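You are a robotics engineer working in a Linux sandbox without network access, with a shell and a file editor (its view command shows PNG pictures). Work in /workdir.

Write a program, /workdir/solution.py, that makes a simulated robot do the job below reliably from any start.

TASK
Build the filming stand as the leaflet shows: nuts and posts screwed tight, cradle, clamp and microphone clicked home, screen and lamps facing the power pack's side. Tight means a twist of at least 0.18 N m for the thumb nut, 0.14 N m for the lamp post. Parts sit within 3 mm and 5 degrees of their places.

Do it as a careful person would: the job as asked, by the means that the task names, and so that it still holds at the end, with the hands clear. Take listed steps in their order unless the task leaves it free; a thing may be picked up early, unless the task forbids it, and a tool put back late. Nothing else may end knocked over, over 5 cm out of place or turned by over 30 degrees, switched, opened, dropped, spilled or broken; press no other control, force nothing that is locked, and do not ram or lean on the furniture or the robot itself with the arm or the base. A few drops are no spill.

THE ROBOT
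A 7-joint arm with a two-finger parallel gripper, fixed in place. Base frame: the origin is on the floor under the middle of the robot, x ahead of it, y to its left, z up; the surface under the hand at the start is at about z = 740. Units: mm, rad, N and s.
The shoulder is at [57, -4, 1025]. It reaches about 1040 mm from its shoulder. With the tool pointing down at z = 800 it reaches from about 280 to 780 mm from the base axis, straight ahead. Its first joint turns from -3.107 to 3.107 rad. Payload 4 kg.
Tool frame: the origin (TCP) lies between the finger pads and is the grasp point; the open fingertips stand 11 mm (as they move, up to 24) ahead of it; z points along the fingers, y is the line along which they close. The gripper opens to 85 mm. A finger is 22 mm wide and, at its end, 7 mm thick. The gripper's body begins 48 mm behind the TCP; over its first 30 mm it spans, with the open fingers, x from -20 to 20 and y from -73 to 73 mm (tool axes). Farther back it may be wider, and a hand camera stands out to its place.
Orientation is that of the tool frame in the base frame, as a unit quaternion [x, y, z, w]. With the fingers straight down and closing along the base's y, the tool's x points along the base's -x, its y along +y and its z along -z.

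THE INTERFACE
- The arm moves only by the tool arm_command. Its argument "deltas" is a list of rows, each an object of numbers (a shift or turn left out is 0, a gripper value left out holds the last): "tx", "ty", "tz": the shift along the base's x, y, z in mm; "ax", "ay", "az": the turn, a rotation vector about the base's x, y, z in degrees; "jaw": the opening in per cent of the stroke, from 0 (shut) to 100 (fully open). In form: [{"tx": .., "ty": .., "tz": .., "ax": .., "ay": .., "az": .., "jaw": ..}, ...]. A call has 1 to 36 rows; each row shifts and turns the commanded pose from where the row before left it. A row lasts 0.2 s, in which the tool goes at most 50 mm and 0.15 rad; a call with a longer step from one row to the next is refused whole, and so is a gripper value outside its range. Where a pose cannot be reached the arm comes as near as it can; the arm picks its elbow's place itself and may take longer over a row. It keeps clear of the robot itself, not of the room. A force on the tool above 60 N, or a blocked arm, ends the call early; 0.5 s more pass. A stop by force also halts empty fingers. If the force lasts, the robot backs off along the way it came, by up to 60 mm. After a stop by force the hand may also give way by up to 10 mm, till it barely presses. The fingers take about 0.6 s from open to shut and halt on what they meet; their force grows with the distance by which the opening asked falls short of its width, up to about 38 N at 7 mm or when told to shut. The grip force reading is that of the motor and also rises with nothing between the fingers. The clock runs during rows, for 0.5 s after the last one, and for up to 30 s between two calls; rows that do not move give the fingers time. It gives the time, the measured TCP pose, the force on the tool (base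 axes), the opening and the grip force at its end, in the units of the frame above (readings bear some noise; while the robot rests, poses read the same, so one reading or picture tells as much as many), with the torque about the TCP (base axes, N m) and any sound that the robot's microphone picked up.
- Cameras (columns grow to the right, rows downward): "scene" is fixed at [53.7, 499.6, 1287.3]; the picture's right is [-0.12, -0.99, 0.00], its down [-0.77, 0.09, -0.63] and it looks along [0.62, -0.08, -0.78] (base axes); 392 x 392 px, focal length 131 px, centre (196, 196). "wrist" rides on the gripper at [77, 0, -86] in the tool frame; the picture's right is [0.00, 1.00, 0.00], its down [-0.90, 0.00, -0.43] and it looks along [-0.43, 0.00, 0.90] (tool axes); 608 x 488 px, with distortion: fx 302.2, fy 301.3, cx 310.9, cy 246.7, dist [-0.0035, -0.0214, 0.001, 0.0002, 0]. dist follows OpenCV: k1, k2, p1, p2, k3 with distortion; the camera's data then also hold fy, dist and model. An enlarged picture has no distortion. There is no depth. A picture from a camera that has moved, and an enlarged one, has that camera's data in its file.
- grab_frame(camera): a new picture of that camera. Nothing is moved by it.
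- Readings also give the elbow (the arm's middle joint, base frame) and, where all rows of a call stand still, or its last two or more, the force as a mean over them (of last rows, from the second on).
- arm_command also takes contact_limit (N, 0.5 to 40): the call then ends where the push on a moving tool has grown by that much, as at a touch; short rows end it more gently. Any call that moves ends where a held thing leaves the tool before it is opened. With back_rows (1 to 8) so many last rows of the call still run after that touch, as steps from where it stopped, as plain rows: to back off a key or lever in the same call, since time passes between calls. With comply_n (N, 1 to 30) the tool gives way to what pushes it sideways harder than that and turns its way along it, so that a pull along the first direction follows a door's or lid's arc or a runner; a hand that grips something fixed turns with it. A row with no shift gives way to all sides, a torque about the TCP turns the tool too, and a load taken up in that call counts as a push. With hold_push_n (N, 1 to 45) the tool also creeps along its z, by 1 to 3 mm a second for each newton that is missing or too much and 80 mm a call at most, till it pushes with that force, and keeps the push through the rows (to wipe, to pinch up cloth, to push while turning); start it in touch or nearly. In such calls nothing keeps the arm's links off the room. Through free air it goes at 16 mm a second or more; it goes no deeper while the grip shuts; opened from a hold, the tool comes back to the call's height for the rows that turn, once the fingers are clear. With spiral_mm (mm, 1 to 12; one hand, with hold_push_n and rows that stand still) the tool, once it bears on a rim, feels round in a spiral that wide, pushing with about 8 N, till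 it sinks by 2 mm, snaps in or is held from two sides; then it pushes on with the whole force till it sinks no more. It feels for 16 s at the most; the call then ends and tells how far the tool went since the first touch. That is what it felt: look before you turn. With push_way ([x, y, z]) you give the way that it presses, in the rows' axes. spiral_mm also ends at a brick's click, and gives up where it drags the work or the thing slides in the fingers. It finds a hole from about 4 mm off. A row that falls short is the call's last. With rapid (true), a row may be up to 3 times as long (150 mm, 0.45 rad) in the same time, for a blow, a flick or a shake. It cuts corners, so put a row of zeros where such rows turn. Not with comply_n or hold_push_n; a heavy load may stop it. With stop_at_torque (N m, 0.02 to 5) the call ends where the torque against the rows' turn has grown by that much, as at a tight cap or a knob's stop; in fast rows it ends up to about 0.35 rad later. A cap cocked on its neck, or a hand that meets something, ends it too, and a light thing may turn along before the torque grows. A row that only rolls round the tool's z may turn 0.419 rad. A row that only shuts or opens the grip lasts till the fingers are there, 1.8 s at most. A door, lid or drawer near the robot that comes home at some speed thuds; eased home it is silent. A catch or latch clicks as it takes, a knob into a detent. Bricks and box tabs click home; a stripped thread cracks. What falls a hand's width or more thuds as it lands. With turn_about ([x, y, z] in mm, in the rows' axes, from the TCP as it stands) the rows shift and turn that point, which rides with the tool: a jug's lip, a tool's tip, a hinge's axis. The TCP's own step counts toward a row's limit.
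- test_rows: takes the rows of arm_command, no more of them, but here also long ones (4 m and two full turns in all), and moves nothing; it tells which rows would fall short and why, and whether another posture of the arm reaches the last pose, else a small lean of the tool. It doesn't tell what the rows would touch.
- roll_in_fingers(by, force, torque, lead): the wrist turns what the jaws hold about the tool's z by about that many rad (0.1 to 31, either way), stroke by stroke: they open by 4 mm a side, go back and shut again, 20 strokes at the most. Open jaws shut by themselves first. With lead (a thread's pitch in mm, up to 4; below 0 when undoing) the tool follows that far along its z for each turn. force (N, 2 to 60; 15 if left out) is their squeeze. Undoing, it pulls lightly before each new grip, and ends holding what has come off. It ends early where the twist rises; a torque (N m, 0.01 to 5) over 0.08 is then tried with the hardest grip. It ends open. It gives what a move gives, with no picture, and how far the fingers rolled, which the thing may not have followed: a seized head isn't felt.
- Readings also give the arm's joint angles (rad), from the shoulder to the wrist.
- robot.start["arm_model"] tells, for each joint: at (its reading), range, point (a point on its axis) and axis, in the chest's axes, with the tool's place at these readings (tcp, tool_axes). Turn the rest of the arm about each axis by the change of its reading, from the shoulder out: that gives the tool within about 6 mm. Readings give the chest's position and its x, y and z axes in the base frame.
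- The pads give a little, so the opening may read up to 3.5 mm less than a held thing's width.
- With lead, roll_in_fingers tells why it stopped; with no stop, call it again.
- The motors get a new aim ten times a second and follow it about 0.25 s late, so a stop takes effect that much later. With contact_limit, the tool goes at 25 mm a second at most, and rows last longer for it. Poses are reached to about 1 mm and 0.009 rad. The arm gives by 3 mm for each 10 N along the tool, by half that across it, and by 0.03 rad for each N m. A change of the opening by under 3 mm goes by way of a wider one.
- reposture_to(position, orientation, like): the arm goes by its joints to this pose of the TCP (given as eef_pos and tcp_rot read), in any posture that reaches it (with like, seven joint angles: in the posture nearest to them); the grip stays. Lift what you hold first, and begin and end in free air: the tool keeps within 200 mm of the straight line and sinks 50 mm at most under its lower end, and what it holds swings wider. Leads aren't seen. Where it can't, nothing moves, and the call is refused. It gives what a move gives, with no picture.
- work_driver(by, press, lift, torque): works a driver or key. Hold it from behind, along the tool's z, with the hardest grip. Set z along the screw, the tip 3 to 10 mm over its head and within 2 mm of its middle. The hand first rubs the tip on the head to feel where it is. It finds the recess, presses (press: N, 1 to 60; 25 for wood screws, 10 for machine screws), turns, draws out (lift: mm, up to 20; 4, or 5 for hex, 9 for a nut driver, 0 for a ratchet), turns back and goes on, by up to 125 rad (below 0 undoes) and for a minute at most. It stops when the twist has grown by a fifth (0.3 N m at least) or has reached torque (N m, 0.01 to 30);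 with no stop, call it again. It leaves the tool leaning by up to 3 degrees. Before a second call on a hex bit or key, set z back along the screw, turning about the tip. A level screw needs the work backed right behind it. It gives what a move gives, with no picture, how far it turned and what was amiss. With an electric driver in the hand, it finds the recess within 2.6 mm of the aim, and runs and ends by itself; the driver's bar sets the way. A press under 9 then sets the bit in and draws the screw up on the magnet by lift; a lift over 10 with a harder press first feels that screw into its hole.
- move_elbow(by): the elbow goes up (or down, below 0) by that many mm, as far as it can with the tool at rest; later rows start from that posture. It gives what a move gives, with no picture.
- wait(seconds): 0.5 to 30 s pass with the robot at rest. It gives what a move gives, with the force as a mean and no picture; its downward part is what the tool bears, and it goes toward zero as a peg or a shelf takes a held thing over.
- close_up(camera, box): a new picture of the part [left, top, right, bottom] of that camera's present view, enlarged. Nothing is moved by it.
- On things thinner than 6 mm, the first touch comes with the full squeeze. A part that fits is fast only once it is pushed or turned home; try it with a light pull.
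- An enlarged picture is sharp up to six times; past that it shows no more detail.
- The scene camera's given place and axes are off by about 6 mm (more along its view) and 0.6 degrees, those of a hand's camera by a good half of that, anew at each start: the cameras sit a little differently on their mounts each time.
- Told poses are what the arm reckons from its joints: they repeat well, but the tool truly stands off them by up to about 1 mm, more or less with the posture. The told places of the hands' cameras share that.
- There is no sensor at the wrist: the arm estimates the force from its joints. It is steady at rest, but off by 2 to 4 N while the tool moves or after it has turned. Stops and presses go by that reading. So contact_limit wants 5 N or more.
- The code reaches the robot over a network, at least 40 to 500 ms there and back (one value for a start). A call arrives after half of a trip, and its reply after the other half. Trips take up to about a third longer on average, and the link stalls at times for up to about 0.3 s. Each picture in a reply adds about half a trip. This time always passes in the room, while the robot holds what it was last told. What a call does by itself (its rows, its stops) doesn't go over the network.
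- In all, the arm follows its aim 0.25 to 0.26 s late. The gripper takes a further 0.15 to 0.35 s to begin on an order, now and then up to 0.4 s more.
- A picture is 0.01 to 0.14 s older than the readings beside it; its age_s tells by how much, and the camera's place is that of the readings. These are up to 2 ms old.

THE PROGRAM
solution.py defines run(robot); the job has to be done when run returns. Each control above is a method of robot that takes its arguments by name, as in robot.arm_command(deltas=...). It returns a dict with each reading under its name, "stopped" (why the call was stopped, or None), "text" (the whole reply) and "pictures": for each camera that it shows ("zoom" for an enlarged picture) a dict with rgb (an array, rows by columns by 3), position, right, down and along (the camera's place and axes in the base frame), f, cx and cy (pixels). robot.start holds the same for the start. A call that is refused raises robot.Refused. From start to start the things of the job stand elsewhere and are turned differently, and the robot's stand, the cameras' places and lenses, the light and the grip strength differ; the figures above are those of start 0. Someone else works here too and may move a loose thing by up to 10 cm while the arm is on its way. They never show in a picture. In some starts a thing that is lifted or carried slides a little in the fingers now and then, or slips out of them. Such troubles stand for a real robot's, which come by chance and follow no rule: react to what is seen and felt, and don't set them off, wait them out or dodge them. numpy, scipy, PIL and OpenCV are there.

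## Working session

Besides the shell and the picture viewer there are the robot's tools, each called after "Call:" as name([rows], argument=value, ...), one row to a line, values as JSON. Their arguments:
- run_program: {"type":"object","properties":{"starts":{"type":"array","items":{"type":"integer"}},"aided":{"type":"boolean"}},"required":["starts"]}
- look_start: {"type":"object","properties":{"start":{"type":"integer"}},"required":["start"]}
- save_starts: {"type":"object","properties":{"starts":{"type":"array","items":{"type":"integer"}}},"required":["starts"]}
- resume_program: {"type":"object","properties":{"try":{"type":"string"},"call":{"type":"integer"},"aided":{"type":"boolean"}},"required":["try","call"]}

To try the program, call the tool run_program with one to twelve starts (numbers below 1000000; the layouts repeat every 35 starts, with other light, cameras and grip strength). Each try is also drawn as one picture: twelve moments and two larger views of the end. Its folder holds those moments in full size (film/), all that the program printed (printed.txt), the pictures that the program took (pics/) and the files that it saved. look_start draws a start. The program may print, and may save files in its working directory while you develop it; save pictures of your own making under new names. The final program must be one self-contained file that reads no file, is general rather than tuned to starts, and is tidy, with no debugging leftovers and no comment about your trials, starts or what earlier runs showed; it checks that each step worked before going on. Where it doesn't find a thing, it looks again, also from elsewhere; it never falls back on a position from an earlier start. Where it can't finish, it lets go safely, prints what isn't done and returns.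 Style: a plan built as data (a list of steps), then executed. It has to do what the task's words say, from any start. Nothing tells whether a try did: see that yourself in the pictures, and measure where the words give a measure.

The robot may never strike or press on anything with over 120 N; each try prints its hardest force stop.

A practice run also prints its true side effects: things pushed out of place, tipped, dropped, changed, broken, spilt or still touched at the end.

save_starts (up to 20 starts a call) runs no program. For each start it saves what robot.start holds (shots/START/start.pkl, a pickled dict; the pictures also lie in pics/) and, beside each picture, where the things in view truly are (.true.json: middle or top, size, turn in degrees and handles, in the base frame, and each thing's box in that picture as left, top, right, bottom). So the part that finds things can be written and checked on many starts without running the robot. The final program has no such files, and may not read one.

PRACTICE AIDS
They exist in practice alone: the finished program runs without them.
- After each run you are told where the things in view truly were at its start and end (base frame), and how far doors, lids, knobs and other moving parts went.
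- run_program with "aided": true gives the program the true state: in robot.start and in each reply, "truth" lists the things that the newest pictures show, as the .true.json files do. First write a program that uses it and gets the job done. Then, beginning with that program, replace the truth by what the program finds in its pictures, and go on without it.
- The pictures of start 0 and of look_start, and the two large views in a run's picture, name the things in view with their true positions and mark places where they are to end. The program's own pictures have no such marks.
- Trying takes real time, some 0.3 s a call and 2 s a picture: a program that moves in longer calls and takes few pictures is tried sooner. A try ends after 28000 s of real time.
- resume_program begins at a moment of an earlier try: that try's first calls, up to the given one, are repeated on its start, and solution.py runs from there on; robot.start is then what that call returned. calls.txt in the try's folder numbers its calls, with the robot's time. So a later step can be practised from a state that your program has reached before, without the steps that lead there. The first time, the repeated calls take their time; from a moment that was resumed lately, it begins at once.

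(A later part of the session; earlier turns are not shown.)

View /workdir/pics/m.png

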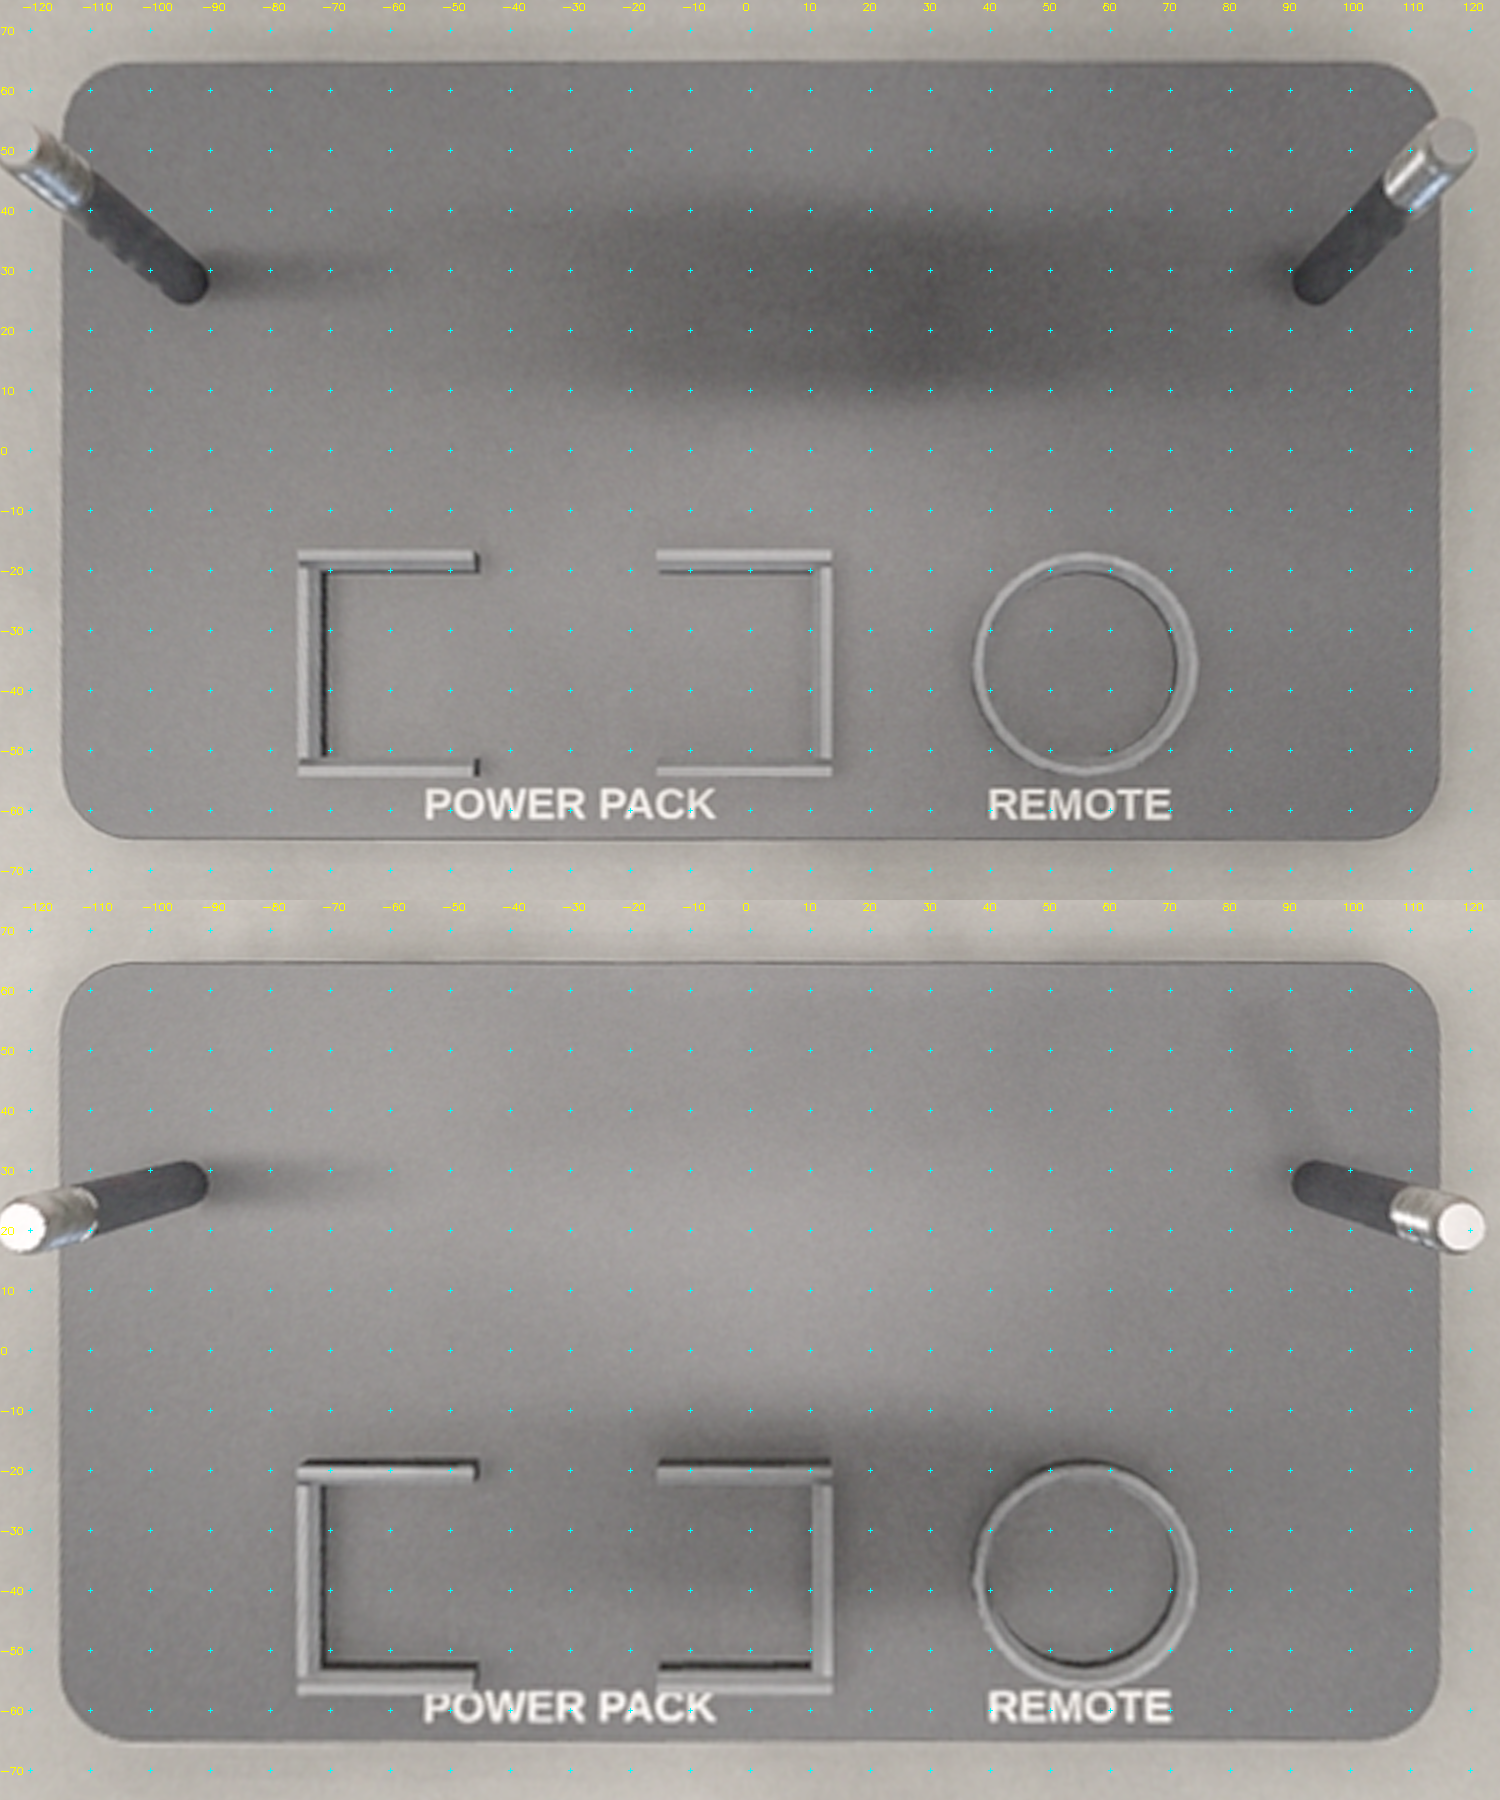

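```bash
cd /workdir && ls -la . src dev runs | head -100 && cat src/a_geometry.py
```

```text
.:
total 40
drwxr-xr-x  8 agent agent 4096 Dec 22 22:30 .
drwxr-xr-x 22 root  root  4096 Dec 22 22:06 ..
drwxr-xr-x  2 agent agent 4096 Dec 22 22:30 dev
-rw-r--r--  1 agent agent  439 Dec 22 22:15 ls_truth.py
drwxr-xr-x  2 agent agent 4096 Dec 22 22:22 pics
drwxr-xr-x 19 agent agent 4096 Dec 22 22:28 runs
drwxr-xr-x 42 agent agent 4096 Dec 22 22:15 shots
-rw-r--r--  1 agent agent 4080 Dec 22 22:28 solution.py
drwxr-xr-x  2 agent agent 4096 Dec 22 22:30 src
drwxr-xr-x  3 agent agent 4096 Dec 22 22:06 start0

dev:
total 32
drwxr-xr-x 2 agent agent 4096 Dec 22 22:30 .
drwxr-xr-x 8 agent agent 4096 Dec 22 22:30 ..
-rw-r--r-- 1 agent agent 2218 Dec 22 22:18 base.py
-rw-r--r-- 1 agent agent 3078 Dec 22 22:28 base2.py
-rw-r--r-- 1 agent agent 2925 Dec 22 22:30 lib.py
-rw-r--r-- 1 agent agent  936 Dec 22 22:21 mont.py
-rw-r--r-- 1 agent agent 1055 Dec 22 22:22 spread.py
-rw-r--r-- 1 agent agent  497 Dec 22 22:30 t1.py

runs:
total 76
drwxr-xr-x 19 agent agent 4096 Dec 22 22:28 .
drwxr-xr-x  8 agent agent 4096 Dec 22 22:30 ..
drwxr-xr-x  3 agent agent 4096 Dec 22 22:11 002_start1
drwxr-xr-x  4 agent agent 4096 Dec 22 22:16 004_start0
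drwxr-xr-x  4 agent agent 4096 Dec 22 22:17 005_start0
drwxr-xr-x  4 agent agent 4096 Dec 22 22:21 006_start0
drwxr-xr-x  4 agent agent 4096 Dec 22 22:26 007_start0
drwxr-xr-x  4 agent agent 4096 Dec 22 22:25 007_start1
drwxr-xr-x  4 agent agent 4096 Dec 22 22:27 007_start10
drwxr-xr-x  4 agent agent 4096 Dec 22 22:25 007_start11
drwxr-xr-x  4 agent agent 4096 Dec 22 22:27 007_start2
drwxr-xr-x  4 agent agent 4096 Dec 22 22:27 007_start3
drwxr-xr-x  4 agent agent 4096 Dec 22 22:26 007_start4
drwxr-xr-x  4 agent agent 4096 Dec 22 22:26 007_start5
drwxr-xr-x  4 agent agent 4096 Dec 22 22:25 007_start6
drwxr-xr-x  4 agent agent 4096 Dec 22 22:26 007_start7
drwxr-xr-x  4 agent agent 4096 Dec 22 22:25 007_start8
drwxr-xr-x  4 agent agent 4096 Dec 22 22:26 007_start9
drwxr-xr-x  4 agent agent 4096 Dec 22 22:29 008_start7

src:
total 28
drwxr-xr-x 2 agent agent 4096 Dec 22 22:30 .
drwxr-xr-x 8 agent agent 4096 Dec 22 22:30 ..
-rw-r--r-- 1 agent agent 7501 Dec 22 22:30 a_geometry.py
-rw-r--r-- 1 agent agent  359 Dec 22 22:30 b_models.py
-rw-r--r-- 1 agent agent 7484 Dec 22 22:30 c_vision.py
"""Builds the filming stand of the leaflet with a one-armed robot and its wrist camera.

Every thing is known as a small solid model. Its pose is found by laying the model's
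outline on the edges in the pictures. PLAN lists the leaflet's steps; run() works it off.
Lengths are in mm and angles in degrees; a pose is a 4 x 4 matrix.
"""
from dataclasses import dataclass, field

import cv2
import numpy as np
from scipy.spatial import ConvexHull
from scipy.spatial.transform import Rotation


# ---------------------------------------------------------------- poses

def shift(x=0.0, y=0.0, z=0.0):
    pose = np.eye(4)
    pose[:3, 3] = x, y, z
    return pose


def turn(x=0.0, y=0.0, z=0.0):
    """The pose that turns by this rotation vector."""
    pose = np.eye(4)
    pose[:3, :3] = cv2.Rodrigues(np.radians([x, y, z]).astype(float))[0]
    return pose


def inverse(pose):
    back = np.eye(4)
    back[:3, :3] = pose[:3, :3].T
    back[:3, 3] = -pose[:3, 3] @ pose[:3, :3]
    return back


def carry(pose, points):
    """Points given in the pose's own frame, in the outer frame."""
    return np.asarray(points, float) @ pose[:3, :3].T + pose[:3, 3]


def rotation_vector(pose):
    return Rotation.from_matrix(pose[:3, :3]).as_rotvec(degrees=True)


def difference(pose, origin):
    """Shift and rotation vector, in the outer axes, that lead from origin to pose."""
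    return np.r_[pose[:3, 3] - origin[:3, 3], rotation_vector(pose @ inverse(origin))]


def heading(vector):
    return float(np.degrees(np.arctan2(vector[1], vector[0])))


def wrapped(angle, period=360.0):
    return (angle + period / 2) % period - period / 2


def angle_between(a, b):
    return float(np.degrees(np.arctan2(np.linalg.norm(np.cross(a, b)), np.dot(a, b))))


def length(vector):
    return float(np.linalg.norm(vector))


# ---------------------------------------------------------------- solid models

class Solid:
    """A convex piece of a thing. A mark (a hole or a print) is a flat piece on a surface."""

    def __init__(self, corners, colour=None, mark=False):
        self.corners = np.asarray(corners, float)
        self.colour, self.mark = colour, mark
        hull = ConvexHull(self.corners)
        self.planes = hull.equations[np.unique(hull.equations.round(4), axis=0, return_index=True)[1]]
        self.triangles = self.corners[hull.simplices]
        self.normals = hull.equations[:, :3]
        self.edges = [(*self.corners[np.delete(hull.simplices[i], k)], self.normals[i], self.normals[j])
                      for i, neighbours in enumerate(hull.neighbors) for k, j in enumerate(neighbours)
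                      if j > i and self.normals[i] @ self.normals[j] < 0.9999]

    def moved(self, pose):
        return Solid(carry(pose, self.corners), self.colour, self.mark)

    def hides(self, points, eye):
        """Which of the points lie behind or within this piece, seen from the eye."""
        height = points @ self.planes[:, :3].T + self.planes[:, 3] + 0.03
        rise = (eye - points) @ self.planes[:, :3].T
        crossing = -height / np.where(np.abs(rise) < 1e-9, 1e-9, rise)
        enters = np.where(rise <= -1e-9, crossing, 0).max(axis=1)
        leaves = np.where(rise > -1e-9, crossing, 1).min(axis=1)
        return np.maximum(enters, 0) < leaves


class Shape:
    """A thing's pieces, with sample points on their edges and on their faces."""

    def __init__(self, solids, spacing):
        self.solids = solids
        corners = np.vstack([s.corners for s in solids])
        self.corners = corners[ConvexHull(corners).vertices]
        self.low, self.high = corners.min(axis=0), corners.max(axis=0)
        self.middle = (self.low + self.high) / 2
        self.radius = np.linalg.norm(corners - self.middle, axis=1).max()
        self._sample_edges(spacing)
        self._sample_faces()

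    def _sample_edges(self, spacing):
        rows = []
        for solid in self.solids:
            for a, b, one, other in solid.edges:
                span = length(b - a)
                if span < 0.3 or (solid.mark and max(one[2], other[2]) < 0.9):
                    continue
                count = max(1, round(span / spacing))
                rows += [np.r_[a + (b - a) * (i + 0.5) / count, (b - a) / count, one, other] for i in range(count)]
        self.points, self.strokes, self.one_side, self.other_side = np.split(np.array(rows), 4, axis=1)
        self.sharp = (self.one_side * self.other_side).sum(axis=1) < 0.8

    def _sample_faces(self, count=500):
        solids = [s for s in self.solids if s.colour] or self.solids
        triangles = np.vstack([s.triangles for s in solids])
        areas = np.linalg.norm(np.cross(triangles[:, 1] - triangles[:, 0], triangles[:, 2] - triangles[:, 0]), axis=1)
        chosen = np.searchsorted(np.cumsum(areas) / areas.sum(), (np.arange(count) + 0.5) / count)
        shares = np.random.default_rng(0).dirichlet([1, 1, 1], count)
        self.spots = (triangles[chosen] * shares[:, :, None]).sum(axis=1)
        self.spot_normals = np.vstack([s.normals for s in solids])[chosen]
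        self.spot_colours = np.array([s.colour for s in solids for _ in s.normals])[chosen]

    def hides(self, points, eye):
        hidden = np.zeros(len(points), bool)
        for solid in self.solids:
            hidden[~hidden] = solid.hides(points[~hidden], eye)
        return hidden

    def outline(self, eye):
        """Points and strokes of the edges that are seen from the eye."""
        sight = eye - self.points
        one = (sight * self.one_side).sum(axis=1) > 0
        other = (sight * self.other_side).sum(axis=1) > 0
        drawn = np.flatnonzero((one != other) | (one & self.sharp))
        drawn = drawn[~self.hides(self.points[drawn], eye)]
        return self.points[drawn], self.strokes[drawn]

    def surface(self, eye):
        """Points and colours of the faces that are seen from the eye."""
        facing = np.flatnonzero(((eye - self.spots) * self.spot_normals).sum(axis=1) > 0)
        facing = facing[~self.hides(self.spots[facing], eye)]
        return self.spots[facing], self.spot_colours[facing]

    def distance(self, points):
        """About how far the points are from the thing; never more than they truly are."""
        return np.min([(points @ s.planes[:, :3].T + s.planes[:, 3]).max(axis=1)
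                       for s in self.solids if not s.mark], axis=0)


def box(xs, ys, zs, colour=None):
    return Solid([(x, y, z) for x in xs for y in ys for z in zs], colour)


def slab(long, wide, corner, zs, colour=None):
    """A box about the z axis with rounded upright edges."""
    arc = np.radians(np.linspace(0, 90, 5))
    return Solid([(sx * (long / 2 - corner * (1 - np.cos(a))), sy * (wide / 2 - corner * (1 - np.sin(a))), z)
                  for sx in (-1, 1) for sy in (-1, 1) for a in arc for z in zs], colour)


def lathe(profile, colour=None, at=(0.0, 0.0), sides=24, mark=False):
    """An upright round piece with this list of (radius, height)."""
    angles = np.arange(sides) * 2 * np.pi / sides
    return Solid([(at[0] + r * np.cos(a), at[1] + r * np.sin(a), z) for r, z in profile for a in angles], colour, mark)


def disc(radius, z, colour=None, at=(0.0, 0.0), sides=24):
    return lathe([(radius, z - 0.1), (radius, z + 0.1)], colour, at, sides, mark=True)


def mirrored(solids, axis=0):
    """The pieces together with their mirror images."""
    flip = np.eye(4)
    flip[axis, axis] = -1
    return list(solids) + [s.moved(flip) for s in solids]
```

```bash
cd /workdir && cat src/b_models.py src/c_vision.py
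```

```text
FINGER = Shape([box((-11, 11), (0, 7), (-38, 0)), box((-14, 14), (6, 30), (-75, -35))], 2.0)
def fingertip(opening):
    return -32.8 + np.sqrt(57.15 ** 2 - (opening / 2 - 5.5) ** 2)
def finger_poses(opening):
    return [turn(z=side) @ shift(0, opening / 2, fingertip(opening)) for side in (0, 180)]
FOOT = Shape([slab(230, 130, 12, (0, 12), "dark")], 4.0)

# ---------------------------------------------------------------- pictures

CAMERA_IN_TOOL = shift(76.8, 0, -86.7) @ turn(y=-25.5) @ turn(z=90)


class Mount:
    """How the wrist camera truly sits, against its told pose."""

    def __init__(self):
        self.pose = np.eye(4)


class View:
    """An enlarged (hence undistorted) picture of the wrist camera."""

    def __init__(self, picture, mount, opening):
        self.rgb = picture["rgb"]
        self.size = np.array(self.rgb.shape[1::-1])
        self.focal = picture["f"]
        self.centre = np.array([picture["cx"], picture["cy"]]) - 0.5
        self.told = shift(*picture["position"])
        self.told[:3, :3] = Rotation.from_matrix(np.c_[picture["right"], picture["down"], picture["along"]]).as_matrix()
        self.tool = self.told @ inverse(CAMERA_IN_TOOL)
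        self.mount = mount
        self.fingers = [(FINGER, self.tool @ pose) for pose in finger_poses(opening)]
        self.tone = np.log(cv2.GaussianBlur(self.rgb.astype(np.float32), (0, 0), 0.8) + 20)
        self.grain = float(np.median(np.abs(self.tone[:, 2:] - self.tone[:, :-2]))) / 2

    @property
    def pose(self):
        return self.told @ self.mount.pose

    def eye(self, frame):
        return carry(inverse(frame), self.pose[:3, 3])

    def project(self, points):
        """Pixels and depths of points in the base frame."""
        local = carry(inverse(self.pose), points)
        depth = np.maximum(local[..., 2], 1.0)
        return local[..., :2] / depth[..., None] * self.focal + self.centre, depth

    def ground(self, pixels, z):
        """Where the rays through these pixels meet the level z."""
        pose = self.pose
        rays = np.c_[(pixels - self.centre) / self.focal, np.ones(len(pixels))] @ pose[:3, :3].T
        return pose[:3, 3] + rays * ((z - pose[2, 3]) / np.minimum(rays[:, 2:], -1e-3))

    def shows(self, points, screens=()):
        """Which points are in the picture and not behind one of the screens, (shape, pose) each."""
        pixels, _ = self.project(points)
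        seen = ((pixels > 2) & (pixels < self.size - 3)).all(axis=-1)
        for shape, pose in screens:
            seen[seen] = ~shape.hides(carry(inverse(pose), points[seen]), self.eye(pose))
        return seen

    def sample(self, image, pixels):
        flat = pixels.reshape(len(pixels), -1, 2).astype(np.float32)
        found = cv2.remap(image, flat, None, cv2.INTER_LINEAR, borderMode=cv2.BORDER_REPLICATE)
        return found.reshape(pixels.shape[:-1] + image.shape[2:])


class Trace:
    """A model's outline in one view, with the picture's edges within reach (mm) across it."""

    def __init__(self, view, shape, pose, reach, screens=()):
        points, strokes = shape.outline(view.eye(pose))
        points, strokes = carry(pose, points), strokes @ pose[:3, :3].T
        seen = view.shows(points, screens)
        self.share = seen.mean() if len(seen) else 0.0
        self.points = points[seen]
        if not seen.any():
            return
        self.pixels, depth = view.project(self.points)
        along = view.project(self.points + strokes[seen])[0] - self.pixels
        self.weights = np.linalg.norm(along, axis=1) + 1e-6
        along /= self.weights[:, None]
        self.weights /= self.weights.mean()
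        across = along[:, ::-1] * [-1, 1]
        self.scale = view.focal / np.median(depth)
        slant = -((self.pixels - view.centre) * across).sum(axis=1) / view.focal
        self.slopes = np.c_[across, slant] @ view.pose[:3, :3].T * (view.focal / depth)[:, None]
        self._find_edges(view, along, across, int(reach * self.scale) + 4)

    def _find_edges(self, view, along, across, span):
        steps = np.arange(-span - 2.0, span + 3)
        grid = (self.pixels[:, None, None] + across[:, None, None] * steps[None, :, None, None]
                + along[:, None, None] * np.array([-2.0, 0, 2])[None, None, :, None])
        tone = view.sample(view.tone, grid)
        profile = tone.mean(axis=2)
        slope = np.sqrt((((profile[:, 2:] - profile[:, :-2]) / 2) ** 2).mean(axis=2))
        skew = np.sqrt((((tone[:, 2:-2, 2] - tone[:, 2:-2, 0]) / 4) ** 2).mean(axis=2))
        before, here, after = slope[:, :-2], slope[:, 1:-1], slope[:, 2:]
        peak = (here > before) & (here >= after)
        self.offsets = steps[2:-2] + peak * (after - before) / np.maximum(4 * here - 2 * before - 2 * after, 1e-9)
        clear = np.maximum(here - 1.2 * skew - 1.2 * view.grain, 0) ** 2
        self.strengths = peak * clear / (clear + (0.008 + view.grain) ** 2)
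        self.contrasts = np.minimum(here / 0.1, 1) ** 0.5

    def pull(self, moved, blur):
        """For each point, how far (pixels) the edges near it are, and how much that counts."""
        misses = self.offsets - moved[:, None]
        near = self.strengths * self.contrasts * np.exp(-0.5 * (misses / blur) ** 2)
        total = near.sum(axis=1) + 1e-9
        return (near * misses).sum(axis=1) / total, self.weights * total / (total + 0.25)

    def hits(self):
        """For each point, how well an edge lies on it, from 0 to 1."""
        slack = 0.7 + 0.35 * self.scale
        return (self.strengths * np.exp(-0.5 * (self.offsets / slack) ** 2)).max(axis=1)


def leverage(trace, frame):
    """How far the outline moves across itself (pixels) for shifts and turns in the frame's axes."""
    slopes = trace.slopes @ frame[:3, :3]
    return np.c_[slopes, np.radians(np.cross(carry(inverse(frame), trace.points), slopes))]


def nudge(change):
    return shift(*change[:3]) @ turn(*change[3:])


def solve(terms, spread, strayed, blur):
    """The change that lays the traces on their edges; terms are (trace, leverage) each.

    spread tells how uncertain each unknown was, strayed how far it has been changed so far.
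    """
    stiffness = 1 / np.maximum(spread, 1e-4) ** 2
    change = np.zeros(len(spread))
    for _ in range(4):
        matrix, vector = np.diag(stiffness), -stiffness * (strayed + change)
        for trace, lever in terms:
            width = max(blur * trace.scale, 0.8)
            misses, weights = trace.pull(lever @ change, width)
            weighted = lever.T * weights / (width ** 2 * max(3.0, len(weights) / 60))
            matrix += weighted @ lever
            vector += weighted @ misses
        change += np.linalg.solve(matrix, vector)
    return change


def blurs(reach):
    """Ever narrower widths (mm) in which an edge draws the outline."""
    return [b for b in (5.0, 3.2, 2.0, 1.3, 0.8, 0.5) if b <= reach * 0.7] + [0.35, 0.3]


def fit(shape, pose, views, spread, reach=3.0, screens=(), frame=None):
    """Refines a pose. spread: how far it may be off, as shifts and turns in the frame's axes."""
    frame = pose if frame is None else frame
    within = inverse(frame) @ pose
    strayed = np.zeros(6)
    for blur in blurs(reach):
        traces = [Trace(v, shape, frame @ within, 3 * blur, [*v.fingers, *screens]) for v in views]
        change = solve([(t, leverage(t, frame)) for t in traces if t.share], np.array(spread, float), strayed, blur)
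        strayed += change
        frame = frame @ nudge(change)
    return frame @ within


def edge_match(shape, pose, view, screens=()):
    """The share of the outline that lies on edges, and the share of it that is in view."""
    trace = Trace(view, shape, pose, 0.8, [*view.fingers, *screens])
    return (float(np.average(trace.hits(), weights=trace.weights)) if trace.share else 0.0), trace.share
```

```bash
cd /workdir && cat dev/lib.py dev/base2.py dev/mont.py dev/t1.py
```

```text
import glob,pickle,json,os,sys,time
for _f in sorted(glob.glob('/workdir/src/[a-d]_*.py')): exec(compile(open(_f).read(),_f,'exec'))
np.set_printoptions(suppress=True,linewidth=200,precision=2)
sys.path.insert(0,'/workdir/dev')
from mont import mont
def load(path,mount):
    d=pickle.load(open(path+'.pkl','rb'))
    if 'cam' in d:
        c=dict(d['cam']); c['rgb']=cv2.imread(path+'.png')[...,::-1].copy(); v=View(c,mount,d['last']['gripper_width']); v.truth=d['truth']
    else:
        v=View(list(d['pictures'].values())[0],mount,85.2); v.truth=d.get('truth')
    return v
def draw(v,items,scale=2,fing=True):
    im=cv2.resize(v.rgb[...,::-1],None,fx=scale,fy=scale,interpolation=cv2.INTER_CUBIC)
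    im=np.clip(255*(im/255.)**(1/1.6),0,255).astype(np.uint8)
    for sh,pose in items:
        t=Trace(v,sh,pose,1,v.fingers if fing else ())
        if not t.share: continue
        for p,h in zip(t.pixels,t.hits()):
            cv2.circle(im,tuple(np.round(((p+.5)*scale-.5)*16).astype(int)),16,(0,255,0) if h>.5 else (0,0,255),-1,cv2.LINE_AA,4)
    return im[::-1,::-1].copy()
def tile(ims,cols,out='/workdir/pics/m.png'):
    h=max(i.shape[0] for i in ims); w=max(i.shape[1] for i in ims)
    ims=[cv2.copyMakeBorder(i,0,h-i.shape[0],0,w-i.shape[1],0) for i in ims]
    while len(ims)%cols: ims.append(ims[0]*0)
    cv2.imwrite(out,np.vstack([np.hstack(ims[i:i+cols]) for i in range(0,len(ims),cols)]))
def rect(v,frame,xs,ys,ppm,grid=10):
    X,Y=np.meshgrid(np.arange(xs[0],xs[1],1/ppm),np.arange(ys[1],ys[0],-1/ppm))
    px,_=v.project(carry(frame,np.stack([X,Y,0*X],-1)))
    im=cv2.remap(v.rgb[...,::-1],px.astype(np.float32),None,cv2.INTER_CUBIC)
    im=np.clip(255*(im/255.)**(1/1.7),0,255).astype(np.uint8)
    gx=np.arange(np.ceil(xs[0]/grid)*grid,xs[1],grid); gy=np.arange(np.ceil(ys[0]/grid)*grid,ys[1],grid)
    for x in gx:
        cv2.putText(im,f'{x:g}',(int((x-xs[0])*ppm)-8,10),0,0.35,(0,255,255))
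        for y in gy: cv2.drawMarker(im,(int(round((x-xs[0])*ppm)),int(round((ys[1]-y)*ppm))),(255,255,0),cv2.MARKER_CROSS,4)
    for y in gy: cv2.putText(im,f'{y:g}',(0,int((ys[1]-y)*ppm)+4),0,0.35,(0,255,255))
    return im
def calib(items,mount,reach=5,fix=None):
    """items: [shape,pose,views,spread]"""
    n=len(items); strayed=np.zeros(6*n+6); spread=np.r_[np.hstack([i[3] for i in items]),4,4,4,.6,.6,.6]
    for blur in blurs(reach)+[.3]:
        terms=[]
        for k,(sh,pose,views,_) in enumerate(items):
            for v in views:
                t=Trace(v,sh,pose,3*blur,v.fingers)
                if not t.share: continue
                L=np.zeros((len(t.points),6*n+6)); L[:,6*k:6*k+6]=leverage(t,pose); L[:,-6:]=-leverage(t,v.pose); terms.append((t,L))
        ch=solve(terms,spread,strayed,blur); strayed+=ch
        for k in range(n): items[k][1]=items[k][1]@nudge(ch[6*k:6*k+6])
        mount.pose=mount.pose@nudge(ch[-6:])
def vec(p): return np.r_[p[:3,3],rotation_vector(p)]
import numpy as np, cv2, json, pickle
from scipy.spatial.transform import Rotation as Rot
SH=np.array([60.,0,1025]); CAM=np.array([77.,0,-86])
def down(yaw, pitch=0, side=0):
    return Rot.from_euler('ZYX',[yaw,-pitch,side],degrees=True)*Rot.from_quat([0,1,0,0])
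def azim(p): return np.degrees(np.arctan2(p[1]-SH[1],p[0]-SH[0]))
def split(p,R):
    z=R.apply([0,0,1]); ax=np.cross([0,0,-1],z); s=np.linalg.norm(ax)
    tilt=ax/max(s,1e-9)*np.arctan2(s,-z[2]); h=(Rot.from_rotvec(-tilt)*R).apply([-1,0,0])
    a=azim(p); yaw=(np.degrees(np.arctan2(h[1],h[0]))-a+280)%360-280+a
    return np.r_[a,np.hypot(*(p-SH)[:2]),p[2],yaw,Rot.from_euler('z',-a,degrees=True).apply(tilt)[:2]]
def join(v):
    Z=Rot.from_euler('z',v[0],degrees=True)
    return Z.apply([v[1],0,v[2]])+[SH[0],0,0], Rot.from_rotvec(Z.apply([v[4],v[5],0]))*down(v[3])
class Arm:
    def __init__(s,robot):
        s.r=robot; s.last=robot.start; s.n=0
    @property
    def p(s): return np.array(s.last['eef_pos'])
    @property
    def R(s): return Rot.from_quat(s.last['tcp_rot'])
    def go(s,p=None,R=None,jaw=None,step=45,astep=8,still=0,**kw):
        p=s.p if p is None else np.array(p,float); R=s.R if R is None else R
        a,b=split(s.p,s.R),split(p,R)
        for n in range(1,200):
            P=[join(a+(b-a)*i/n) for i in range(n+1)]
            D=np.array([np.r_[q[0]-o[0],(q[1]*o[1].inv()).as_rotvec(degrees=True)] for o,q in zip(P,P[1:])])
            if np.linalg.norm(D[:,:3],axis=1).max()<step and np.linalg.norm(D[:,3:],axis=1).max()<astep: break
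        rows=[dict(zip(['tx','ty','tz','ax','ay','az'],map(float,d))) for d in D]
        if jaw is not None: rows[0]['jaw']=jaw
        rows=rows+[{'tx':0}]*still
        for i in range(0,len(rows),36):
            s.last=s.r.arm_command(deltas=rows[i:i+36],**kw)
        print('go',np.round(p,1),'err',np.round(s.p-p,2),np.round((s.R*R.inv()).as_rotvec(degrees=True),2),s.last['stopped'],s.last['joint angles'],s.last['force'],s.last['time'])
        return s.last
    def shot(s,name,box=None,cam='wrist'):
        rep=s.r.grab_frame(camera=cam) if box is None else s.r.close_up(camera=cam,box=box)
        c=list(rep['pictures'].values())[0]
        cv2.imwrite(f'{name}.png',c['rgb'][...,::-1])
        pickle.dump(dict(cam={k:v for k,v in c.items() if k!='rgb'},last={k:v for k,v in s.last.items() if k not in('pictures','truth')},truth=rep.get('truth')),open(name+'.pkl','wb'))
    def zoom(a,name,P,size):
        R=a.R; d=R.inv().apply(np.array(P,float)-a.p)-CAM
        z=d@[-.4307,0,.9025]; u=310.9+302*d[1]/z; v=246.7+302*(d@[-.9025,0,-.4307])/z
        w=min(304,max(51,size/2*302/z)); h=w*0.8
        u=np.clip(u,w,608-w); v=np.clip(v,h,488-h)
        a.shot(name,[int(u-w),int(v-h),int(u+w),int(v+h)])
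    def view(a,P,yaw,pitch,ang,dist,**kw):
        R=down(yaw,pitch); d=Rot.from_euler('z',yaw,degrees=True).apply([np.sin(np.radians(ang)),0,-np.cos(np.radians(ang))])
        return a.go(np.array(P)-dist*d-R.apply(CAM),R,**kw)
_log=open('log.txt','w')
def print(*a):
    _log.write(' '.join(map(str,a))+'\n'); _log.flush()
import sys,cv2,numpy as np,glob
def mont(files,out,cols=3,gain=1.5,scale=1.0,flip=True):
    ims=[]
    for f in files:
        im=cv2.imread(f) if isinstance(f,str) else f
        if flip: im=im[::-1,::-1]
        c=np.zeros((488,608,3),np.uint8); s=min(608/im.shape[1],488/im.shape[0],1); im=cv2.resize(im,None,fx=s,fy=s,interpolation=cv2.INTER_AREA)[:488,:608]
        c[:im.shape[0],:im.shape[1]]=np.clip(255*(im/255.)**(1/gain),0,255)
        c=cv2.resize(c,None,fx=scale,fy=scale,interpolation=cv2.INTER_AREA)
        if isinstance(f,str): cv2.putText(c,'/'.join(f.replace('runs/','').replace('pics/','').split('/')[-2:])[-44:-4],(4,14),0,0.45,(0,255,255),1)
        ims.append(c)
    while len(ims)%cols: ims.append(ims[0]*0)
    cv2.imwrite(out,np.vstack([np.hstack(ims[i:i+cols]) for i in range(0,len(ims),cols)]))
if __name__=='__main__':
    mont(sys.argv[3:],'/workdir/pics/m.png',int(sys.argv[1]),scale=float(sys.argv[2]))
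exec(open('/workdir/dev/lib.py').read())
ims=[]
for s,F,y in [(2,[411,398],-45),(9,[447,362],-45),(6,[472,-10],-90),(11,[522,40],-90)]:
    m=Mount(); V=[load(f'runs/007_start{s}/{n}',m) for n in 'c0 c1 c2 s1 s2'.split()]
    it=[[FOOT,shift(*F,740)@turn(z=y),V,[5,5,0,0,0,3]]]
    calib(it,m,8); print(s,vec(it[0][1]),vec(m.pose),[round(edge_match(FOOT,it[0][1],v)[0],2) for v in V])
    if s==2:
        ims=[rect(v,it[0][1]@shift(z=12),(-125,125),(-75,75),6) for v in V[:1]+V[2:3]]
tile(ims,1)
```

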